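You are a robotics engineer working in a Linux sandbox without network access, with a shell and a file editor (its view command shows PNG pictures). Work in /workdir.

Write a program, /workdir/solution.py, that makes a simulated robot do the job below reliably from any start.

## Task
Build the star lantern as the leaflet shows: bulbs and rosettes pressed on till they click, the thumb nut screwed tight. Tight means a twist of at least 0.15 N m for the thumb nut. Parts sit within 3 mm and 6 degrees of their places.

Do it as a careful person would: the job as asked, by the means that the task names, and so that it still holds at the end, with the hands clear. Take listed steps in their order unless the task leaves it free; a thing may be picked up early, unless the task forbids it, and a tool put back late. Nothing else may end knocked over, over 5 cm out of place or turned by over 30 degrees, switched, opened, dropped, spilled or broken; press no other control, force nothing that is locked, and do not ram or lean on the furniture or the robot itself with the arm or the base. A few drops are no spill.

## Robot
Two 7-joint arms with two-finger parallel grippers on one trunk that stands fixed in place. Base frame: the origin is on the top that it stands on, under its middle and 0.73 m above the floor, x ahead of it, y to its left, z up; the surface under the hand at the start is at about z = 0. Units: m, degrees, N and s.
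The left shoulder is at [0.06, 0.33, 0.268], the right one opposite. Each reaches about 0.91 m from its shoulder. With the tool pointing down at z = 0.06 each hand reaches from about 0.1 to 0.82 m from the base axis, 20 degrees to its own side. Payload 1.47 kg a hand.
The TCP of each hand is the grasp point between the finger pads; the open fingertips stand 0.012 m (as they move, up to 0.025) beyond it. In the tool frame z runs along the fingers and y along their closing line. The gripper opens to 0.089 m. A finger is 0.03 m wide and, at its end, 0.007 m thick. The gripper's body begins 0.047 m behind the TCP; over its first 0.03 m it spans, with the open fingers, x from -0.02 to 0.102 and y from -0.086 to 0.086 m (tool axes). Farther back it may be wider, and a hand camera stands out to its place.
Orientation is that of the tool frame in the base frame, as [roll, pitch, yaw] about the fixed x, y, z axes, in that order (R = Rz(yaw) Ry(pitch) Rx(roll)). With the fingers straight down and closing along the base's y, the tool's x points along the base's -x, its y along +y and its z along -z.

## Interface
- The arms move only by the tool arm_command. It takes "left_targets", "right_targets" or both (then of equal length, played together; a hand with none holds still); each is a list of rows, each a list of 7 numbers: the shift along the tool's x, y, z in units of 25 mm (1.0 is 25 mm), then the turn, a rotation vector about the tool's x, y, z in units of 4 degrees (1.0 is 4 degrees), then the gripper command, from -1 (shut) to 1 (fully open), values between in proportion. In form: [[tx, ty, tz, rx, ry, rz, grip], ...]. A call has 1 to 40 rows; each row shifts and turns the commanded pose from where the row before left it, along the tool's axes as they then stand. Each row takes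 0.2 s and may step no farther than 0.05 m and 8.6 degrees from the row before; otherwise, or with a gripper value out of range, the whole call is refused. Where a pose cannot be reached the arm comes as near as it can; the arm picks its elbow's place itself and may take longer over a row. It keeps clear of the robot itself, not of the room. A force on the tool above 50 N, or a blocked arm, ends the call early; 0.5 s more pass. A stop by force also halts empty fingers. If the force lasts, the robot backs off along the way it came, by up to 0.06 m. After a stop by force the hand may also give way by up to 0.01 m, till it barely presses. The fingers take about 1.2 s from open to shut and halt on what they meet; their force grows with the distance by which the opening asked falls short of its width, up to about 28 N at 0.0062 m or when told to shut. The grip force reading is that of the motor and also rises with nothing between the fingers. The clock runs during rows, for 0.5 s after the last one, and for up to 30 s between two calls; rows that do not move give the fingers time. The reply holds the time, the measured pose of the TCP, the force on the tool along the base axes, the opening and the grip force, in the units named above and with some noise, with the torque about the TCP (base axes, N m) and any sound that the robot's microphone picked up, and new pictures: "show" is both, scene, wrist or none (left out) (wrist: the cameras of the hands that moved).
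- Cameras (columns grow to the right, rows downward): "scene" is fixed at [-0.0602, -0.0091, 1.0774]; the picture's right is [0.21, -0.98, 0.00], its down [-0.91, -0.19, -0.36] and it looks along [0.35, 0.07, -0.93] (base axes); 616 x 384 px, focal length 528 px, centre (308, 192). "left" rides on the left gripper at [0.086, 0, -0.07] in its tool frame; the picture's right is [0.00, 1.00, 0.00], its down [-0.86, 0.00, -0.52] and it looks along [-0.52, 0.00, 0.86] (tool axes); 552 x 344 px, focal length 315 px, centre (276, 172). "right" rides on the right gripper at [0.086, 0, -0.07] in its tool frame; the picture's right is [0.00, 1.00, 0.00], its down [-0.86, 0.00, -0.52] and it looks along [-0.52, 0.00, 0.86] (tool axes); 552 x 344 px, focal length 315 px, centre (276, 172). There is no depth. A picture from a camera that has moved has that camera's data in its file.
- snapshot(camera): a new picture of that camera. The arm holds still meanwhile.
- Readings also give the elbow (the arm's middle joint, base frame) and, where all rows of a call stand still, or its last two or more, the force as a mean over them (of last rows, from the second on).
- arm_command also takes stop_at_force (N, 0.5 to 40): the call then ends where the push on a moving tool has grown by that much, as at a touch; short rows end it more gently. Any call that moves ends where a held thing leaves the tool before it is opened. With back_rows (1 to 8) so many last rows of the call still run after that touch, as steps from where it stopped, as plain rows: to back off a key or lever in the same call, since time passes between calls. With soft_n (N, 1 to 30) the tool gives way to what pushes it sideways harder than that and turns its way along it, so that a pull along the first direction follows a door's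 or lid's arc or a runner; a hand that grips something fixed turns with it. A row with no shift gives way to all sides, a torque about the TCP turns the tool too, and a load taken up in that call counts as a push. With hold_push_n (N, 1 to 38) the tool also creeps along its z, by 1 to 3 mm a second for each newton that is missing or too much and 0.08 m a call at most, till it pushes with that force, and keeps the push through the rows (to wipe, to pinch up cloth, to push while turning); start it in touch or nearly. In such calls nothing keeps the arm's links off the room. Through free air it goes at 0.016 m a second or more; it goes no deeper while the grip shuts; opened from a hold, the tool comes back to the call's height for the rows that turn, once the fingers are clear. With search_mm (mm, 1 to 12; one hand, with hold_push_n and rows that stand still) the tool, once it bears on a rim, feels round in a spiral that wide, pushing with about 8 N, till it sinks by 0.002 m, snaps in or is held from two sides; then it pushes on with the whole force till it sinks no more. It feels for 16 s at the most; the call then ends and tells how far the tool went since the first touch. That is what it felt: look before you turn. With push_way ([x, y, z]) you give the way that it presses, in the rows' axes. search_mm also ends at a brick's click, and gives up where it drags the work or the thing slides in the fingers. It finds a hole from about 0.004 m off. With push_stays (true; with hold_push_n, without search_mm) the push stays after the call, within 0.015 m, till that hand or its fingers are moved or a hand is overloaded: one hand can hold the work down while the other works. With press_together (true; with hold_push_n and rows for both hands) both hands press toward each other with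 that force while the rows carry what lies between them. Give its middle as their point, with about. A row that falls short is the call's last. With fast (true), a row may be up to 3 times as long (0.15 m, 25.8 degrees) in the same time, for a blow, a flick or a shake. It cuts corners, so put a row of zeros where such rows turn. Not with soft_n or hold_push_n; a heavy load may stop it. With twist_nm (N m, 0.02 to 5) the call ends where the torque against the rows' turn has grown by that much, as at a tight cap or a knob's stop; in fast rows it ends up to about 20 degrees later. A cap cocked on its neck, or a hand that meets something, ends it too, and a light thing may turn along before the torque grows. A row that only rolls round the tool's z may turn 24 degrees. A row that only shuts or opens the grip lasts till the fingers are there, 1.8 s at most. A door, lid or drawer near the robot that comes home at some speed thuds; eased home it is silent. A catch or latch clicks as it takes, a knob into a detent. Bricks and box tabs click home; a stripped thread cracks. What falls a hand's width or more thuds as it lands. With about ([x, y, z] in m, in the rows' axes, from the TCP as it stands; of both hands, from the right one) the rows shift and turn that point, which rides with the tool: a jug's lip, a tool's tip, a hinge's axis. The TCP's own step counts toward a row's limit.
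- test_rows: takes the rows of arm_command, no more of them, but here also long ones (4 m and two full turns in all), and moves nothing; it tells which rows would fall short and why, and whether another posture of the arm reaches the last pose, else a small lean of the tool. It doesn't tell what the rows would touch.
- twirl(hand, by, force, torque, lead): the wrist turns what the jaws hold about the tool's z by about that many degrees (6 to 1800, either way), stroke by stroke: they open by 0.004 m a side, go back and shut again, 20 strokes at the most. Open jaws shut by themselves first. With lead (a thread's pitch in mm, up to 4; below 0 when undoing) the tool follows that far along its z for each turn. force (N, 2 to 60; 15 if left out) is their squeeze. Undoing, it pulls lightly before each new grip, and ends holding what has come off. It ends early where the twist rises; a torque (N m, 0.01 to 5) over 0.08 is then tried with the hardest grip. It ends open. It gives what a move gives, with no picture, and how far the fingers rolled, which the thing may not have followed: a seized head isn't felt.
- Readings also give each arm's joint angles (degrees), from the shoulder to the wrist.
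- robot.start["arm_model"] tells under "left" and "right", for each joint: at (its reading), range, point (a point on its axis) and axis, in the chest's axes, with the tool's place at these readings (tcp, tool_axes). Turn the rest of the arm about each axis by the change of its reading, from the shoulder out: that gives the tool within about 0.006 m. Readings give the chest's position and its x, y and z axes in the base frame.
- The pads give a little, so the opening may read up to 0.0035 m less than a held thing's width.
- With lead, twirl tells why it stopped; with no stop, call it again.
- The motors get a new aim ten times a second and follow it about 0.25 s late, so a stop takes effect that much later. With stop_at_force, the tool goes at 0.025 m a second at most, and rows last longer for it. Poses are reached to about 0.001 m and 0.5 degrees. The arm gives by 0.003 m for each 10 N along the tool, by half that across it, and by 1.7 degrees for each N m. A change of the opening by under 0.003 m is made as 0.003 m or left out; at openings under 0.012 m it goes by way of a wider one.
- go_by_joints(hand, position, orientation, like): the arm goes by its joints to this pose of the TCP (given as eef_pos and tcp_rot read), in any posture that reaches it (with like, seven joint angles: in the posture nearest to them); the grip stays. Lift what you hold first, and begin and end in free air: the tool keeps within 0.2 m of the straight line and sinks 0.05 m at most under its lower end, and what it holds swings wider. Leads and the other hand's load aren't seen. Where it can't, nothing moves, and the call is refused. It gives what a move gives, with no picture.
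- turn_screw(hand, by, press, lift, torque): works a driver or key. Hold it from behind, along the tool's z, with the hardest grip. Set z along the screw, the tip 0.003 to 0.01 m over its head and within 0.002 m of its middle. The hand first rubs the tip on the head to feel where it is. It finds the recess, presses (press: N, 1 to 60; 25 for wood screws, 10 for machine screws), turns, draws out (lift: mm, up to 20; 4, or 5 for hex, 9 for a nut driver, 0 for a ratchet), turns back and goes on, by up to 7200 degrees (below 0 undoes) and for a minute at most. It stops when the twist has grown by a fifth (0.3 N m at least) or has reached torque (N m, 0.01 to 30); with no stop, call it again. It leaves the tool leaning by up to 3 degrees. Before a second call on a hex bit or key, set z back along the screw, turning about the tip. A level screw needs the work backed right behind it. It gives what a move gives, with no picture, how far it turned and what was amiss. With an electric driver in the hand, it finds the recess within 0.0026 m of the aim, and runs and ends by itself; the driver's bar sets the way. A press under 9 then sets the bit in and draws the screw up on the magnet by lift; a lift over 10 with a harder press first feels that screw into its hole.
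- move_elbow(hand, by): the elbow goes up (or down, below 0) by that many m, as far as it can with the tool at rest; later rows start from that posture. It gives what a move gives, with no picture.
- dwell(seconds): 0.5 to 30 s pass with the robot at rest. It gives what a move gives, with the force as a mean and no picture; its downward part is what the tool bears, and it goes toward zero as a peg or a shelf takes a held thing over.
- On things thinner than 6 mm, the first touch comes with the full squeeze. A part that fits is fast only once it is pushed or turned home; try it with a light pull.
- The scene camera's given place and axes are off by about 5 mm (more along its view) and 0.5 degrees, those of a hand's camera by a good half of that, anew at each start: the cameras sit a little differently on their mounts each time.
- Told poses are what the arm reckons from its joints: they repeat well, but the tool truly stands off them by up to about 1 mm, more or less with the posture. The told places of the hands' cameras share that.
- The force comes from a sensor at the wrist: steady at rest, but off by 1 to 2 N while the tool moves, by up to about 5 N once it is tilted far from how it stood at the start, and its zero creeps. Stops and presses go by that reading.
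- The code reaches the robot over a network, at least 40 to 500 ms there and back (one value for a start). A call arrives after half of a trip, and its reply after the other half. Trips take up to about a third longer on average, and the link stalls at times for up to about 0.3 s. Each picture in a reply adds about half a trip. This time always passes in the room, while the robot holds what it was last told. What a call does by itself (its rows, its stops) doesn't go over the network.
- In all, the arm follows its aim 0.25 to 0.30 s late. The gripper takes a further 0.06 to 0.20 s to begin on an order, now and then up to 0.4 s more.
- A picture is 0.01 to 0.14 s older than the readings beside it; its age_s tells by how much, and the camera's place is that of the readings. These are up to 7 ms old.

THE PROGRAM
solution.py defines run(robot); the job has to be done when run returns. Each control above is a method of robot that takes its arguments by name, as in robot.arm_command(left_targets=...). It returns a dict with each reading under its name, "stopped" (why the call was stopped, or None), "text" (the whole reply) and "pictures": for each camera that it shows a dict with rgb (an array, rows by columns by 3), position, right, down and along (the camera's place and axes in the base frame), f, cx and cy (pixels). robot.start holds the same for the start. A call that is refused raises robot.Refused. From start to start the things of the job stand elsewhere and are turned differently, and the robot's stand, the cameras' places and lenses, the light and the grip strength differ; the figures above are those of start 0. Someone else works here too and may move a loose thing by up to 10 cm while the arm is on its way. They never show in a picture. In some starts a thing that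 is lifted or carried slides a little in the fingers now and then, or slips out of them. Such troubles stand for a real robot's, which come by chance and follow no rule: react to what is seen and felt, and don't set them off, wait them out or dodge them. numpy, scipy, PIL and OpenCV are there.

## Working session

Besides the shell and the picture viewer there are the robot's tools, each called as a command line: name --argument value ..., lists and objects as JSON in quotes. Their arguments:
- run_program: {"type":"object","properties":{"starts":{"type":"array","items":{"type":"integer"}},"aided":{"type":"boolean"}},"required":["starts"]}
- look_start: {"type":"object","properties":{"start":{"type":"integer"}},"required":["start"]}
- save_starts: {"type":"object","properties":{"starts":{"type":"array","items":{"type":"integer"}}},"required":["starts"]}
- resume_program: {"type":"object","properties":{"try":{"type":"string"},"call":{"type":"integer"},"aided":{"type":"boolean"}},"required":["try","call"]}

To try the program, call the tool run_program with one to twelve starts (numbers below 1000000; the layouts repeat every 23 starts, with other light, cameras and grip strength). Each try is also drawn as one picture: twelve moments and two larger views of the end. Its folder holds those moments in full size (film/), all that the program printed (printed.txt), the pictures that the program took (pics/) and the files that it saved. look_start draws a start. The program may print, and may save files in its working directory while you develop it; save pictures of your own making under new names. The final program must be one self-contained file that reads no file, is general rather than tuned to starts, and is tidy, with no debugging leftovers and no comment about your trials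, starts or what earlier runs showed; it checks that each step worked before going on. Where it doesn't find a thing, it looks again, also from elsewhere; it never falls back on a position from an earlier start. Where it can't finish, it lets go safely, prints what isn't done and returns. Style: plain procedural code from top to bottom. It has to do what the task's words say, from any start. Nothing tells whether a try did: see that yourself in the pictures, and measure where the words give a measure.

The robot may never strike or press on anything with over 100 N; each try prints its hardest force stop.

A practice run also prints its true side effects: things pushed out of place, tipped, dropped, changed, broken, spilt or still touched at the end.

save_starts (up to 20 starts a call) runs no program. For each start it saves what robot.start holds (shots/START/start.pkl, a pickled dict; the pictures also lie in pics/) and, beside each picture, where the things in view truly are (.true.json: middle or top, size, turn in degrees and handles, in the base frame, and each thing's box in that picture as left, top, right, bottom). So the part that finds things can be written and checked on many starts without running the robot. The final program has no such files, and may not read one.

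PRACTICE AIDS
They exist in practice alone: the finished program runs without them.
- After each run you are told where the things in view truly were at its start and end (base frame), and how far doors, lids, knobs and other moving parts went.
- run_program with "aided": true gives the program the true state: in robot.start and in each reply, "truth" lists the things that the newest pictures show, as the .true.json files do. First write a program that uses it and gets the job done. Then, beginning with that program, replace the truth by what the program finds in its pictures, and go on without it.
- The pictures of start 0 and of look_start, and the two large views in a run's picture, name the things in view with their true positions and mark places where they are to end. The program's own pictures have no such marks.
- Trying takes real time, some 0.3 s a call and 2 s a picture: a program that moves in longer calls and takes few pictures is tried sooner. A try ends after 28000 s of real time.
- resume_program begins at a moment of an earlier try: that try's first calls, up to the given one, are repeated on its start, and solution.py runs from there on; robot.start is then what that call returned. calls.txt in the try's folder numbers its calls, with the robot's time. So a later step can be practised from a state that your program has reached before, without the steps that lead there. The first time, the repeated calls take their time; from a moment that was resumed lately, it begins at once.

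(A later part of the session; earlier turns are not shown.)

```bash
cd /workdir && cat src/4_job.py | head -400
```

```text
# ---------------------------------------------------------------- keeping track of the table

def look(hand):
    return make_view(hand, send(hand, np.zeros((1, 6)), show='wrist'))


def viewpoint(hand, place, heading, tilt, cost=0):
    """A plan that puts the hand's camera at this place."""
    R = pointing(heading, tilt)
    return dict(hand=hand, opening=0.014, cost=cost, poses=[(np.array(place) - R @ CAMERA_AT, R)])


def look_at(spot, hands=SIDE, distance=0.3, heading=None, tilt=15):
    """A picture of a spot, from near the wished side if one is given. None if no hand gets there."""
    plans = []
    for hand in hands:
        for side in range(0, 360, 15):
            for lean in (tilt, tilt - 15, tilt + 15):
                sight = pointing(side, lean) @ [-0.36, 0, 0.93]
                cost = abs(lean - tilt) / 30 + (0 if heading is None else abs(wrap(side - heading)) / 40)
                plans.append(viewpoint(hand, spot - distance * sight, side, lean, cost))
    plan = begin(plans)
    return plan and look(plan['hand'])


def forget(part):
    SCENE['loose'] = [other for other in SCENE['loose'] if other is not part]


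def count_as_stray(part):
    """Has a loose part looked at from all round before it is taken."""
    forget(part)
    SCENE['lost'] = part['pose'][:3]


def notice(view):
    """Updates the list of loose parts: each sighting raises a part's credit, each empty place lowers it."""
    found, others = find_parts(view)
    found = [part for part in found if apart(part['pose'], SCENE['frame']) < 0.6]
    table = open_table(view)
    for part in SCENE['loose']:
        twins = [new for new in found if new['kind'] == part['kind'] and apart(new['pose'], part['pose']) < 0.02]
        if twins:
            twin = min(twins, key=lambda new: apart(new['pose'], part['pose']))
            found = [new for new in found if new is not twin]
            part.update(pose=twin['pose'], credit=min(part['credit'] + twin['score'], 2), seen=view)
        elif sample(table, project(view, placed(part['pose'], 1.3 * shape(part['kind'])))).min() > 0.99:
            if part['kind'] != 'bulb' and shows(view, part['kind'], part['pose'], 0.7):  # it touches a thing of its own colour
                part['seen'] = view
            else:
                part['credit'] -= 0.4
    SCENE['loose'] = [part for part in SCENE['loose'] if part['credit'] > 0]
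    SCENE['loose'] += [dict(kind=new['kind'], pose=new['pose'], credit=new['score'], seen=view, failed=[])
                       for new in found if new['sure']]
    known = [part['pose'] for part in SCENE['loose']]
    others += [old for old in SCENE['others'] if sample(table, project(view, np.array([[*old[:2], 0.01]])))[0] < 0.99]
    SCENE['others'] = [thing for thing in others if apart(thing, SCENE['frame']) > FRAME_RADIUS + 0.02
                       and all(apart(thing, pose) > 0.035 for pose in known)]


def look_again(part, hands):
    """Takes a wider look round a loose part's place, and forgets the part if it is not there."""
    view = look_at(part['pose'][:3], hands, 0.36, tilt=25)
    if view:
        notice(view)
        if part['seen'] is not view:
            forget(part)


def loose(kind):
    return [part for part in SCENE['loose'] if part['kind'] == kind]


def free_seats(kind):
    return [number for number in range(KINDS[kind]['count']) if (kind, number) not in SCENE['filled']]


def miss_count(kind):
    return sum(miss[0] == kind for miss in SCENE['missed'])


def survey_views(shift=0):
    """Pictures from high above that together cover the table; `shift` varies their places."""
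    views = []
    for hand, side in SIDE.items():
        for x, y, heading, tilt in ((0.36, 0.44, 25, 20), (0.52, 0.29, 0, 31), (0.42, 0.04, -20, 31), (0.22, 0.07, -30, 22)):
            place = np.array([x - 0.04 * shift, side * (y + 0.07 * shift), 0.5])
            if begin([viewpoint(hand, place, side * (heading + 50 * shift) + turn, tilt, abs(turn) / 20) for turn in (0, 20, -20)]):
                views.append(look(hand))
    return views


def calibrate(hand):
    """Finds how the hand's camera really sits and at what height it sees the table, from pictures of the frame from all round."""
    frame = SCENE['frame']
    outward = bearing(frame[:3] - ARM[hand]['points'][0])
    views = [look_at(frame[:3], [hand], distance, outward + turn, tilt) for turn, tilt, distance in
             ((135, 20, 0.3), (70, 0, 0.23), (0, 22, 0.29), (-70, 0, 0.29), (-135, 5, 0.23))]
    views = [view for view in views if view]
    if len(views) < 3:
        raise RuntimeError('the %s hand cannot see the frame from enough sides' % hand)
    pose, share = fit(views, 'frame', frame, np.array([0.01, 0.01, 0.002, 3, 0, 0]), camera_doubt=np.repeat([0.003, 0.4], 3))
    if share < 0.8:
        raise RuntimeError('the %s camera cannot be calibrated' % hand)
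    ARM[hand]['table height'], SCENE['frame'] = pose[2], pose * [1, 1, 0, 1, 1, 1]


def get_bearings():
    """Finds the frame, the leaflet and the loose parts."""
    for hand in SIDE:
        rise(hand, 0.38)
    views = []
    for shift in (0, 1, -1):
        views += survey_views(shift)
        SCENE['frame'] = find_frame(views)
        SCENE['leaflet'] = None if SCENE['frame'] is None else find_leaflet(views)
        if SCENE['leaflet'] is not None:
            break
    else:
        raise RuntimeError('the frame and its leaflet are not to be seen')
    for hand in reversed(SIDE):
        calibrate(hand)
    leaflet = find_leaflet(views)
    SCENE['leaflet'] = SCENE['leaflet'] if leaflet is None else leaflet
    for view in views:
        notice(view)
    SCENE['foreign'] = list(SCENE['others'])
    SCENE['area'] += [SCENE['leaflet'][:2]] + [part['pose'][:2] for part in SCENE['loose'] if part['credit'] > 0.8]


def track_frame(view):
    """Refreshes the frame's pose from a close picture. False if it is not where it was."""
    turn = 2 if view['place'][2] > 0.18 else 0.03  # from lower down, too little of it is seen to judge its turn
    pose, share = fit([view], 'frame', SCENE['frame'], np.array([0.004, 0.004, 0.0002, turn, 0, 0]))
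    if share > 0.5:
        SCENE['frame'] = pose
    return share > 0.5


def refind_frame(hands):
    """Finds the frame again after it has been moved."""
    old = SCENE['frame']
    for heading in (None, 0, 120, -120):
        view = look_at(old[:3], hands, 0.42, heading, 25)
        pose = view and find_frame([view])
        if pose is not None:
            pose[3] = old[3] + wrap(5 * (pose[3] - old[3])) / 5
            SCENE['frame'] = pose
            notice(view)
            return
    raise RuntimeError('the frame is not to be found')


# ---------------------------------------------------------------- choosing how to hold and where to put

def has_direction(kind, pose):
    return kind == 'star point' or lying(pose)


def approach(p, R):
    """The poses that lead to a grip: along the fingers to near it, then more steeply down."""
    near = p + 0.027 * np.r_[-R[:2, 2], 1]
    far = near - R[:, 2] * max(TRAVEL_HEIGHT - near[2], 0.02) / max(-R[2, 2], 0.4)
    return [(far, R), (near, R), (p, R)]


def grasp_plan(hand, kind, pose, heading, tilt, cost=0):
    """A plan to grip a resting part. Where the part has a direction, `heading` counts from that."""
    spec, own = KINDS[kind], has_direction(kind, pose)
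    width = spec['width'] if not own or heading % 180 == 0 else BULB_LENGTH if kind == 'bulb' else FIN_LENGTH
    cost += own * (heading % 90 > 0) * (1 + abs(wrap(4 * heading)) / 30)
    side, tip = heading + own * pose[3], tip_length(width)
    if lying(pose) and heading == tilt == 0:  # the socket juts out beside the pads, so that the bulb can be stood on it
        R = pointing(side, -4)
        p = pose[:3] - R @ [-0.018, 0, tip - 0.0034]
    else:  # the more the fingers lean, the nearer to their lower corner they hold the part
        R, lower = pointing(side, tilt), -np.sign(tilt) * FINGER_WIDTH / 2
        under = placed(pose, BULB_LENGTH / 2 * UP) - 0.005 * UP if lying(pose) else pose[:3] + spec['hold'] * UP
        corner = under + lower * np.interp(abs(tilt), [0, 20, 35, 62], [1, 0.3, 0.05, -0.1]) * toward(side)
        p = corner - R @ [lower, 0, tip]
    return dict(hand=hand, width=width, opening=width + TAKING_PLAY, cost=cost, heading=heading, tilt=tilt, pose=pose, poses=approach(p, R))


def seat_plans(hand, kind, numbers, heading, at):
    """Plans that take a part, held at `at` in the tool's axes, to these seats."""
    plans = []
    for number in numbers:
        seat = seat_pose(kind, number)
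        for side in [heading] if kind == 'star point' else range(0, 360, 9):
            R = pointing(seat[3] + side)
            p = seat[:3] - R @ at
            cost = 2 * SCENE['missed'].count((kind, number, side // 90))
            plans.append(dict(hand=hand, opening=KINDS[kind]['width'] + LEAVING_PLAY, cost=cost, number=number, side=side,
                              heading=heading, poses=[(np.r_[p[:2], TRAVEL_HEIGHT], R), (p, R)]))
    return plans


def direct_holds(kind, pose):
    """The hands and headings with which an upright grip gets the part on with the job."""
    if lying(pose):
        return [(hand, 0) for hand in SIDE]
    at = (KINDS[kind]['hold'] + tip_length(KINDS[kind]['width'])) * UP
    headings = (0, 180) if kind == 'star point' else (0,)
    plans = ranked([plan for hand in SIDE for heading in headings for plan in seat_plans(hand, kind, free_seats(kind), heading, at)])
    turns = (0,) if kind == 'star point' else range(0, 360, 15)
    return sorted({(plan['hand'], plan['heading'] + turn) for plan in plans for turn in turns})


def free_spots(kind):
    """Bare places of the table among the kit's things, well spread, the roomiest first."""
    x, y = np.mgrid[0.12:0.6:0.015, -0.4:0.41:0.015]
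    spots = np.stack([x.ravel(), y.ravel(), 0 * x.ravel()], 1)
    standing = np.vstack([posts(), [*SCENE['frame'][:2], FRAME_RADIUS, 0], [*placed(SCENE['frame'], [0.121, 0, 0])[:2], 0.012, 0]])
    room = (np.linalg.norm(spots[:, None, :2] - standing[:, :2], axis=2) - standing[:, 2]).min(1)
    room = np.minimum(room, (SCENE['leaflet'][:3] - spots) @ toward(SCENE['leaflet'][3]))
    area = hull(SCENE['area'])
    size, chosen = np.linalg.norm(shape(kind)[:, :2], axis=1).max(), []
    for i in np.argsort(-room):
        inside = cv2.pointPolygonTest(area, tuple(spots[i, :2]), True) > 0.01
        if inside and room[i] > max(0.03, size + 0.005) and all(apart(spots[i], spot) > 0.04 for spot in chosen):
            chosen.append(spots[i])
    return chosen[:16]


def resting_tilts(kind, at, axes, width):
    """The tool's tilts for setting down a part that is held so, their costs, and the TCP's heights as it touches; best first.

    Upright is best, and on its side next. The fingers' corners must not touch first.
    """
    tilts = np.r_[-35:61:5, 62, 68]
    ups = toward(tilts)[:, [1, 2, 0]] * [1, 1, -1]
    points = (np.vstack(pieces(kind)) @ axes.T + at) @ ups.T
    corners = np.array([(x * FINGER_WIDTH / 2, 0, tip_length(width)) for x in (1, -1)]) @ ups.T
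    lean = np.degrees(np.arccos(np.clip(ups @ axes[:, 2], -1, 1)))
    rights_itself = 29 if kind == 'bulb' else 35
    costs = np.minimum(lean, rights_itself + np.abs(lean - 90) + 360 * (points.mean(0) - points.min(0))) / 12
    costs += np.abs(tilts) / 300 + 10 * (corners.min(0) < points.min(0) + 0.0005)
    order = np.argsort(costs)
    return tilts[order], costs[order], -points.min(0)[order]


def pinches(kind):
    """The ways in which the jaws can close on a part, as (middle, closing line, width, cost) in the part's axes."""
    spec = KINDS[kind]
    if kind == 'star point':
        fin, (x, y) = (spec['top'] - 0.004) * UP, spec['corners'][1]
        ways = [(fin, toward(90), spec['width'], 0), (fin, toward(0), FIN_LENGTH, 0), ([x, 0, 0.005], toward(90), 2 * y, 0)]
        ways += [([x, side * (y - 0.004), spec['body'] / 2], UP, spec['body'], 0) for side in (1, -1)]
    else:
        heights = [(max(0.007, spec['body'] / 2), 0), (0.003, 2), (spec['body'] - 0.002, 2)]
        ways = [(height * UP, toward(angle), spec['width'], cost) for angle in range(0, 180, 15) for height, cost in heights]
    if kind == 'bulb':  # also end to end, and off its axis where the fingers cannot get that low
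        ways += [(BULB_LENGTH / 2 * UP, UP, BULB_LENGTH, 0)]
        ways += [(BULB_LENGTH / 2 * UP + 0.002 * toward(angle), UP, BULB_LENGTH, 4) for angle in range(0, 360, 45)]
    return [(middle, sign * line, width, cost) for middle, line, width, cost in ways for sign in (1, -1)]


def stray_plans(kind, pose, tried):
    """Plans to grip a part in any pose, on the table or on the frame. Tool axes that were `tried` cost more."""
    axes, plans = turned(*pose[3:]), []
    solids = [ConvexHull(piece).equations for piece in pieces(kind) if np.ptp(piece[:, 2]) > 0]
    on_pad = np.array([(x, 0, -depth) for x in np.linspace(-0.012, 0.012, 9) for depth in (0.001, 0.003, 0.006)])
    looseness = 0.004 / np.minimum(-on_pad[:, 2], FINGER_WIDTH / 2 - np.abs(on_pad[:, 0])) + 10 * np.abs(on_pad[:, 0])
    for middle, line, width, cost in pinches(kind):
        across, opening = axes @ line, width + TAKING_PLAY
        ahead = toward(bearing(across) + 90)
        cost += 3 * abs(across[2]) + 2 * sum(abs(old[:, 1] @ across) > 0.9 for old in tried)
        fingers = np.array([(x, side * y, tip_length(width) - z) for x in np.linspace(-0.5, 0.5, 7) * FINGER_WIDTH for side in (1, -1)
                            for y in np.linspace(width / 2 + 0.002, opening / 2 + 0.007, 3) for z in (0, 0.005, 0.015)])
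        for tilt in (0, 20, -20, 35, -35, 45, 60, 68) if abs(across[2]) < 0.75 else ():
            R = np.column_stack([ahead, across, np.cross(ahead, across)]) @ turned(0, tilt)
            tcps = placed(pose, middle) - (on_pad + tip_length(width) * UP) @ R.T
            points = tcps[:, None] + fingers @ R.T
            rooms = [((points - pose[:3]) @ axes @ solid[:, :3].T + solid[:, 3]).max(2).min(1) for solid in solids]
            rooms += [(points[..., 2] - ground(points)).min(1), room_to_bases(tcps, R[None])]
            choices = [(resting_tilts(kind, (pose[:3] - tcps[i]) @ R, R.T @ axes, width)[1][0] * (1 if kind == 'bulb' else 3)
                        + looseness[i] + base_cost(rooms[-1][i]), i) for i in np.flatnonzero(np.min(rooms, 0) > -0.0002)]
            if choices:
                ease, i = min(choices)
                plans += [dict(hand=hand, width=width, opening=opening, cost=cost + ease + abs(tilt) / 60, pose=pose,
                               poses=approach(tcps[i], R)) for hand in SIDE]
    return plans


# ---------------------------------------------------------------- taking parts up and setting them down

def pick(part):
    """Looks at a loose part closely, grips it and lifts it. Returns the hand that holds it, or None."""
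    kind, planned = part['kind'], part['pose']
    direct = direct_holds(kind, planned)
    plan = begin([grasp_plan(hand, kind, planned, heading, tilt, abs(tilt) / 20 + 2 * part['failed'].count((hand, heading // 45, tilt))
                             + (0 if tilt == 0 and (hand, heading) in direct else 2.5))
                  for hand in SIDE for heading in range(0, 360, 15) for tilt in (0, 20, -20, 35, -35, 50, 62)
                  if tilt or kind != 'star point' or heading % 90 == 0], part)
    if plan is None:
        part['failed'] += [None, None]
        look_again(part, SIDE)
        return None
    hand, heading, tilt = plan['hand'], plan['heading'], plan['tilt']
    part['failed'].append((hand, heading // 45, tilt))
    views, doubt = [look(hand)], np.array([0.005, 0.005, 0.0002, 15, 0, 0])
    notice(views[0])
    pose, share = fit(views, kind, part['pose'], doubt, reach=5)
    if part['seen'] is not views[0] and share < 0.7:
        look_again(part, [hand])
        return None
    part['pose'] = pose
    if not top_is_up(views[0], kind, pose):
        count_as_stray(part)
        return None
    plan = grasp_plan(hand, kind, pose, heading, tilt)
    if lying(pose) != lying(planned) or not ranked([plan], part):
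        return None
    way_back = plan['poses'][1::-1]
    if glide(hand, *plan['poses'][1]):
        views.append(look(hand))
        pose, share = fit(views, kind, pose, doubt, reach=5)
        if share > 0.35 and grip(hand, kind, grasp_plan(hand, kind, pose, heading, tilt)):
            forget(part)
    for p, R in way_back:
        glide(hand, p, R, step=0.015)
    return hand if holding(hand) else None


def grip(hand, kind, plan):
    """Goes down the last stretch and shuts the jaws. True if they hold the part."""
    p, R = plan['poses'][-1]
    glide(hand, p, R, step=0.004, stop_at_force=4)
    if np.linalg.norm(tool_pose(hand)[0] - p) > 0.004:
        return False
    if LINK['reply']['stopped']:
        glide(hand, tool_pose(hand)[0] + (tip_length(plan['width']) - tip_length(plan['opening']) + 0.0005) * UP)
    width = set_opening(hand, 0)
    if not KINDS[kind]['width'] - 0.003 < width < plan['width'] + 0.003:
        set_opening(hand, plan['opening'])
        return False
    (p, R), pose = tool_pose(hand), plan['pose']
    at = (pose[:3] - p) @ R
    at[1] = (pose[:3] - plan['poses'][-1][0]) @ plan['poses'][-1][1][:, 1]  # the jaws have centred it
    ARM[hand]['load'] = dict(plan, kind=kind, width=width, at=at, axes=R.T @ turned(*pose[3:]))
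    return True


def let_go(hand, play=LEAVING_PLAY):
    set_opening(hand, ARM[hand]['load']['width'] + play)
    ARM[hand]['load'] = None


def holding(hand):
    """Whether the part is still between the jaws. If it has gone, they open, and the place is noted."""
    load = ARM[hand]['load']
    if load and LINK['reply'][hand + '_width'] < KINDS[load['kind']]['width'] - 0.004:
        print('A %s has slipped out of the %s hand.' % (load['kind'], hand))
        SCENE['lost'] = tool_pose(hand)[0] * [1, 1, 0]
        let_go(hand)
    return ARM[hand]['load'] is not None


def set_down(hand, in_doubt=False):
    """Sets the held part on the table, as upright as the grip allows, where a better grip can take it on.

    A part whose pose is `in_doubt` then counts as stray, like one that ends on its side.
    """
    load = ARM[hand]['load']
    kind = load['kind']
    tilts, costs, heights = resting_tilts(kind, load['at'], load['axes'], load['width'])
    axes = pointing(0, tilts[0]) @ load['axes']
    upright = axes[2, 2] > 0.85
    rest = np.array([0, 0, 0, bearing(axes[:, 1]) - 90, 0, 0] if upright else [0, 0, KINDS[kind]['width'] / 2, bearing(axes[:, 2]), 90, 0])
    own, direct = has_direction(kind, rest), direct_holds(kind, rest)
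    for _ in range(3):
        places = [(*spot, side, 0, 0) for spot in free_spots(kind) for side in range(0, 360, 30)]
        onward = ranked([dict(grasp_plan(taker, kind, rest + place, heading, 0), place=place)
                         for place in places for taker, heading in direct if own or heading == place[3]])
        ease = {plan['place'][:3 + own]: plan['cost'] + 0.3 * (plan['hand'] != hand) for plan in reversed(onward)}
        plans = []
        for place in places:
            for i in np.flatnonzero(costs[:2] < costs[0] + 1):
                R = pointing(place[3], tilts[i])
                p = np.r_[(place[:3] - R @ load['at'])[:2], heights[i]]
                plans.append(dict(hand=hand, opening=load['width'] + TAKING_PLAY, place=place, cost=ease.get(place[:3 + own], 8) + costs[i],
                                  poses=[(np.r_[p[:2], max(TRAVEL_HEIGHT, p[2] + 0.085)], R), (p, R)]))
        plan = begin(plans)
        if plan and holding(hand):
            p, R = plan['poses'][-1]
            if glide(hand, p + 0.012 * UP, R, step=0.02):
                glide(hand, p - 0.004 * UP, R, step=0.001, stop_at_force=2)
                let_go(hand, LEAVING_PLAY if upright else TAKING_PLAY)
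                if (upright and not in_doubt) or kind == 'bulb':
                    SCENE['loose'].append(dict(kind=kind, pose=rest + plan['place'], credit=3, seen=None, failed=[]))
                else:
                    SCENE['lost'] = np.array(plan['place'][:3])
            elif holding(hand):
                SCENE['others'].append((*plan['place'][:2], 0.03))
            glide(hand, *plan['poses'][0], step=0.015)
        if not holding(hand):
            return
    raise RuntimeError('there is no room to set down a %s' % kind)
```

```bash
cd /workdir && cat src/4_job.py | tail -n +401; grep -n foreign src/*.py
```

```text
# ---------------------------------------------------------------- mounting parts

def turn_frame():
    """Turns the frame to its firm heading, holding it by the stud and leaning it a little on its rim."""
    for _ in range(3):
        frame, table = SCENE['frame'], SCENE['leaflet'][3]
        turn, height = wrap(5 * (table + FIRM_HEADING - frame[3])) / 5, STUD_TOP / 2 + tip_length(STUD_WIDTH)
        stages = ((TRAVEL_HEIGHT, -turn / 2), (height, -turn / 2), (height + 0.002, -turn / 2), (height + 0.002, turn / 2))
        plan = abs(turn) > 2.5 and begin([
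            dict(hand=hand, opening=0.025, cost=0,
                 poses=[(np.r_[frame[:2], z], turned(table + yaw, 0, -1.5) @ pointing(heading)) for z, yaw in stages])
            for hand in SIDE for heading in (0, 180)])
        if not plan:
            return
        hand = plan['hand']
        if track_frame(look(hand)) and glide(hand, *plan['poses'][1], step=0.015):
            if abs(set_opening(hand, 0) - STUD_WIDTH) < 0.003:
                for p, R in plan['poses'][2:]:
                    glide(hand, p, R)
                SCENE['frame'][3] += turn
            set_opening(hand, plan['opening'])
        rise(hand)
        refind_frame([hand])


def hover(hand, kind, numbers, heading, at, gaps):
    """Lines the tool up over one of these seats by sight, coming down in stages. Returns the seat's number, or None, and the side.

    `at` is where the seat is to end in the tool's axes, and `gaps` are the heights over that at which the stages end.
    """
    laden = holding(hand)
    for _ in range(4):
        plan = begin(seat_plans(hand, kind, numbers, heading, at), (kind, numbers[0]))
        if holding(hand) != laden or plan is None:
            return None, 0
        for gap in gaps:
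            if not track_frame(look(hand)):
                break
            seat = seat_pose(kind, plan['number'])
            R = pointing(seat[3] + plan['side'])
            if not glide(hand, seat[:3] + gap * UP - R @ at, R, step=0.012) or holding(hand) != laden:
                SCENE['missed'].append((kind, plan['number'], plan['side'] // 90))
                return None, 0
        else:
            return plan['number'], plan['side']
        rise(hand)
        refind_frame([hand])
    return None, 0


def short_of_seat(hand, number):
    return load_pose(hand)[2] - seat_pose(ARM[hand]['load']['kind'], number)[2]


def feel_into_seat(hand, number):
    """Lowers the held part to just over the bottom of its seat, urging it in if it catches. True if it gets there."""
    kind = ARM[hand]['load']['kind']
    engaged, urge = KINDS[kind]['engaged'], 14 if KINDS[kind]['clicks'] else 9
    goal = np.r_[ARM[hand]['aim'][0][:2], tool_pose(hand)[0][2] - short_of_seat(hand, number) + engaged - 0.001]
    for _ in range(2):  # a passing touch is no reason to stay short
        glide(hand, goal, step=0.002, stop_at_force=8)
        if not holding(hand) or felt(hand)[2] > 2 or short_of_seat(hand, number) <= engaged:
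            break
    if holding(hand) and (felt(hand)[2] > 2 or short_of_seat(hand, number) > engaged):
        for _ in range(3):
            if tool_pose(hand)[0][2] > goal[2] - 0.0005 and felt(hand)[2] < urge - 3:
                push(hand, urge)
        if short_of_seat(hand, number) > engaged and miss_count(kind) >= (1 if KINDS[kind]['clicks'] else 3):
            send(hand, np.zeros((10, 6)), hold_push_n=9, search_mm=3)
            ease_off(hand)
        glide(hand, tool_pose(hand)[0] + 0.001 * UP)
    return holding(hand) and -0.002 < short_of_seat(hand, number) <= engaged


def press(hand, most, clicks):
    """Bears down ever harder, up to `most` newtons, until the count of clicks has risen."""
    lowest = tool_pose(hand)[0][2] - 0.007
    for _ in range(8):
        if LINK['clicks'] == clicks and felt(hand)[2] < most - 3 and tool_pose(hand)[0][2] > lowest:
            push(hand, min(felt(hand)[2] + 10, most), 0.005)


def press_home(hand, kind, number):
    """Presses on a mounted part with the shut fingertips. True if it clicks."""
    clicks, gap = LINK['clicks'], 0.014
    if hover(hand, kind, [number], 0, (shape(kind)[:, 2].max() + tip_length(0)) * UP, [gap])[0] is not None:
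        set_opening(hand, 0)
        top, way = ARM[hand]['aim'][0] - gap * UP, give(hand)
        glide(hand, top + 25 * way)
        glide(hand, top - 12 * way, step=0.008)
        if felt(hand)[2] > 5:
            press(hand, 44, clicks)
        glide(hand, top + 25 * way, step=0.016)
    rise(hand)
    return LINK['clicks'] > clicks


def bear_down(hand, force):
    for _ in range(4):
        if abs(felt(hand)[2] - force) > 1.5:
            push(hand, force)


def nip_up(hand, unloaded):
    """Turns the snug nut on in small steps. Returns the twist that at least three readings reached."""
    twists = [0, 0, 0]
    bear_down(hand, 9)
    while twists[-3] < TWIST_AIMED_AT and len(twists) < 30 and wrist_angle(hand) < 165:
        twists = sorted(twists + [roll(hand, 2.5, 2)[hand + '_moment'][2] - unloaded])
    return twists[-3]


def tighten(hand):
    """Screws the held nut down stroke by stroke, bearing on it so that the frame stays put. True if it gets tight.

    The fingers can creep down the nut, so a twist counts only while their tips are clear of the disc.
    """
    width, unloaded = ARM[hand]['load']['width'], LINK['reply'][hand + '_moment'][2]
    on_disc, angle = seat_pose('thumb nut', 0)[2] + tip_length(width), 0
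    for _ in range(16):
        bear_down(hand, 5)
        before = bearing(tool_pose(hand)[1][:, 0])
        snug = roll(hand, max(120 - wrist_angle(hand), 1), 12, THREAD_PITCH, twist_nm=0.09)['stopped']
        twist = nip_up(hand, unloaded) if snug else 0
        angle += 170 + wrap(before - bearing(tool_pose(hand)[1][:, 0]) - 170)
        tips_clear = tool_pose(hand)[0][2] > on_disc + 0.003
        ease_off(hand)
        if twist > TWIST_ACCEPTED and tips_clear:
            print('The thumb nut is tight: %.2f N m after %.2f turns.' % (twist, angle / 360))
            return True
        set_opening(hand, width + TAKING_PLAY)
        roll(hand, -160 - wrist_angle(hand), 23)
        p, R = ARM[hand]['aim'] = tool_pose(hand)
        glide(hand, np.r_[p[:2], on_disc + 0.009], pointing(bearing(R[:, 0])))
        if abs(set_opening(hand, 0) - width) > 0.003:
            break
    return False


def put_on(hand):
    """Mounts the held part. If it does not find its seat it is set down, to be taken afresh."""
    load, clicks = ARM[hand]['load'], LINK['clicks']
    kind = load['kind']
    number, side = hover(hand, kind, free_seats(kind), load['heading'], load['at'], KINDS[kind]['entry'] + np.array([0.007, 0.003]))
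    seated = number is not None and feel_into_seat(hand, number)
    if seated and kind == 'rosette':
        press(hand, 20, clicks)
        ease_off(hand)
    if seated and LINK['clicks'] == clicks:
        seated = track_frame(look(hand)) and apart(load_pose(hand), seat_pose(kind, number)) < 0.004
    if seated and kind == 'thumb nut':
        seated = tighten(hand)
        if not seated and holding(hand):
            let_go(hand)
            raise RuntimeError('the thumb nut does not get tight')
    if seated:
        let_go(hand)
    rise(hand)
    if seated:
        SCENE['filled'].append((kind, number))
        if not (KINDS[kind]['clicks'] and LINK['clicks'] > clicks) and not secure(hand, kind, number):
            mark_missing(kind, number)
    elif holding(hand):
        SCENE['missed'].append((kind, number, side // 90))
        set_down(hand, in_doubt=miss_count(kind) % 2 == 0)


def secure(hand, kind, number):
    """Looks whether a part is on its seat, and presses it home if it has to click. True if all is well."""
    view = look(hand)
    if track_frame(view) and not shows(view, kind, seat_pose(kind, number)):
        return False
    return not KINDS[kind]['clicks'] or any(press_home(presser, kind, number) for presser in (hand, hand, OTHER[hand]))


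def mark_missing(kind, number):
    print('A %s is not fast on its seat.' % kind)
    SCENE['filled'].remove((kind, number))
    SCENE['lost'] = seat_pose(kind, number)[:3]


def inspect(kind):
    """Looks whether all parts of this kind are on their seats."""
    doubtful = range(KINDS[kind]['count'])
    for heading in (None, 90, -90):
        view = look_at(SCENE['frame'][:3], SIDE, 0.26, heading, -5 if kind == 'bulb' else 22)
        if view and track_frame(view):
            doubtful = [number for number in doubtful if not shows(view, kind, seat_pose(kind, number))]
        else:
            refind_frame(SIDE)
        if not doubtful:
            break
    for number in doubtful:
        mark_missing(kind, number)


# ---------------------------------------------------------------- getting fallen parts back

def fetch(kind, plan):
    """Follows a begun plan to grip a stray part, and sets that down on a bare place. False if the jaws miss it."""
    hand = plan['hand']
    if glide(hand, *plan['poses'][1], step=0.015):
        grip(hand, kind, plan)
    for p, R in plan['poses'][1::-1]:
        glide(hand, p, R, step=0.015)
    if not holding(hand):
        return False
    rise(hand, TRAVEL_HEIGHT + 0.04)
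    set_down(hand)
    return True


def feel_for_nut():
    """Takes the thumb nut off the stud if it has stayed there, where the pictures cannot tell it from the disc."""
    pose = seat_pose('thumb nut', 0) + [0, 0, 0.008, 0, 0, 0]
    plan = begin([grasp_plan(hand, 'thumb nut', pose, heading, 0) for hand in SIDE for heading in range(0, 360, 30)])
    return plan is not None and fetch('thumb nut', plan)


def rescue(kind, spot):
    """Looks at a stray part from all round and brings it to a bare place. False if no such part is at the spot."""
    tried = []
    for attempt in range(4):
        views = [look_at(np.r_[spot[:2], 0.015], distance=0.24, heading=side + 40 * attempt, tilt=-5) for side in range(0, 360, 90)]
        views = [view for view in views if view]
        spot = locate_stray(views, kind, spot)
        pose, score = (None, 0) if spot is None else match_stray(views, kind, spot)
        if score < (0.5 if kind in ('bulb', 'star point') else 0.7):
            return False
        SCENE['others'] = [thing for thing in SCENE['others'] if apart(thing, spot) > 0.025]
        if kind == 'thumb nut':
            pose = right_way_round(views, pose)
        for number in free_seats(kind):
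            if np.linalg.norm((pose - seat_pose(kind, number))[:3]) < 0.0035 and turned(*pose[3:])[2, 2] > 0.95:
                SCENE['filled'].append((kind, number))
                secure(views[-1]['hand'], kind, number)
                return True
        plans = stray_plans(kind, pose, tried)
        plan = begin(plans)
        if plan is None:  # the things close by may be low enough for the fingers, which feel their way down
            SCENE['others'] = [thing for thing in SCENE['others'] if apart(thing, spot) > 0.08]
            plan = begin(plans)
        if plan is None:
            return False
        tried.append(plan['poses'][0][1])
        if fetch(kind, plan):
            return True
    return False


def search(kind):
    """Finds a missing part: first round the place where it was lost, then over the whole table from ever new places."""
    near, SCENE['lost'] = SCENE['lost'], None
    checked = []
    for shift in (None, 0, 1, -1, 2)[near is None:]:
        if shift is None:
            views = [look_at(near, distance=0.38, heading=side, tilt=22) for side in (-60, 60)]
        else:
            views, known = survey_views(shift), len(loose(kind))
            for view in views:
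                notice(view)
            if len(loose(kind)) > known or len(loose(kind)) >= len(free_seats(kind)):
                return
        spots = [on_plane(view, pixel, 0.015) for view in views if view for pixel in stray_patches(view, kind)]
        origin, reach = (near, 0.25) if shift is None else (SCENE['frame'], 0.6)
        for spot in sorted(spots, key=lambda spot: apart(spot, origin)):
            if apart(spot, origin) < reach and all(apart(spot, old) > 0.03 for old in checked):
                checked.append(spot)
                if rescue(kind, spot):
                    return
        if shift is None and kind == 'thumb nut' and apart(near, SCENE['frame']) < 0.02 and feel_for_nut():
            return
    if not loose(kind):
        raise RuntimeError('a %s is not to be found or not to be reached' % kind)


# ---------------------------------------------------------------- the job

def take_next_step(kind):
    """Brings one part of this kind a step nearer to its seat."""
    if kind == 'bulb':
        turn_frame()
    if SCENE['lost'] is not None or not loose(kind):
        search(kind)
        return
    part = min(loose(kind), key=lambda part: (len(part['failed']), lying(part['pose']), -part['credit']))
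    if len(part['failed']) >= 4:
        count_as_stray(part)
        return
    hand = pick(part)
    if hand and (lying(ARM[hand]['load']['pose']) or ARM[hand]['load']['tilt']):
        set_down(hand)
    elif hand:
        put_on(hand)


def build():
    get_bearings()
    for kind in KINDS:
        for _ in range(15 + 6 * KINDS[kind]['count']):
            take_next_step(kind)
            if not free_seats(kind):
                inspect(kind)
            if not free_seats(kind):
                break
        else:
            raise RuntimeError('a %s will not go on' % kind)


def withdraw(hand):
    """Puts down whatever the hand still holds and parks the arm."""
    try:
        rise(hand)
        if holding(hand):
            set_down(hand)
    except (RuntimeError, LINK['robot'].Refused):
        glide(hand, ARM[hand]['aim'][0] * [1, 1, 0], step=0.005, stop_at_force=3)
        set_opening(hand, LINK['reply'][hand + '_width'] + LEAVING_PLAY)
        rise(hand)
    travel(hand, parking_posture(hand, 55))


def run(robot):
    start = robot.start
    LINK.update(robot=robot, reply=start, clicks=0)
    SCENE.update(frame=None, leaflet=None, loose=[], others=[], foreign=[], filled=[], missed=[], lost=None, area=[])
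    for hand in SIDE:
        model, chest = start['arm_model'][hand], np.array(start['chest position'])
        ARM[hand] = {'at': np.array(model['at']), 'range': np.array(model['range']), 'points': model['point'] + chest,
                     'axes': np.array(model['axis']), 'tcp': model['tcp'] + chest, 'tool axes': np.array(model['tool_axes']).T,
                     'aim': tool_pose(hand), 'opening': FULL_OPENING, 'camera fix': np.zeros(6), 'table height': 0, 'load': None}
        SCENE['area'].append(ARM[hand]['points'][0, :2])
    try:
        build()
        print('The lantern is built; %d clicks were heard.' % LINK['clicks'])
    except (RuntimeError, robot.Refused) as trouble:
        missing = ['%s (%d)' % (kind, len(free_seats(kind))) for kind in KINDS if free_seats(kind)]
        print('Not finished: %s. Not mounted: %s.' % (trouble, ', '.join(missing)))
    for hand in sorted(SIDE, key=lambda hand: tool_pose(hand)[0][2]):
        withdraw(hand)
src/3_vision.py:372:    for x, y, radius in SCENE['foreign']:
src/4_job.py:128:    SCENE['foreign'] = list(SCENE['others'])
src/4_job.py:727:    SCENE.update(frame=None, leaflet=None, loose=[], others=[], foreign=[], filled=[], missed=[], lost=None, area=[])
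```

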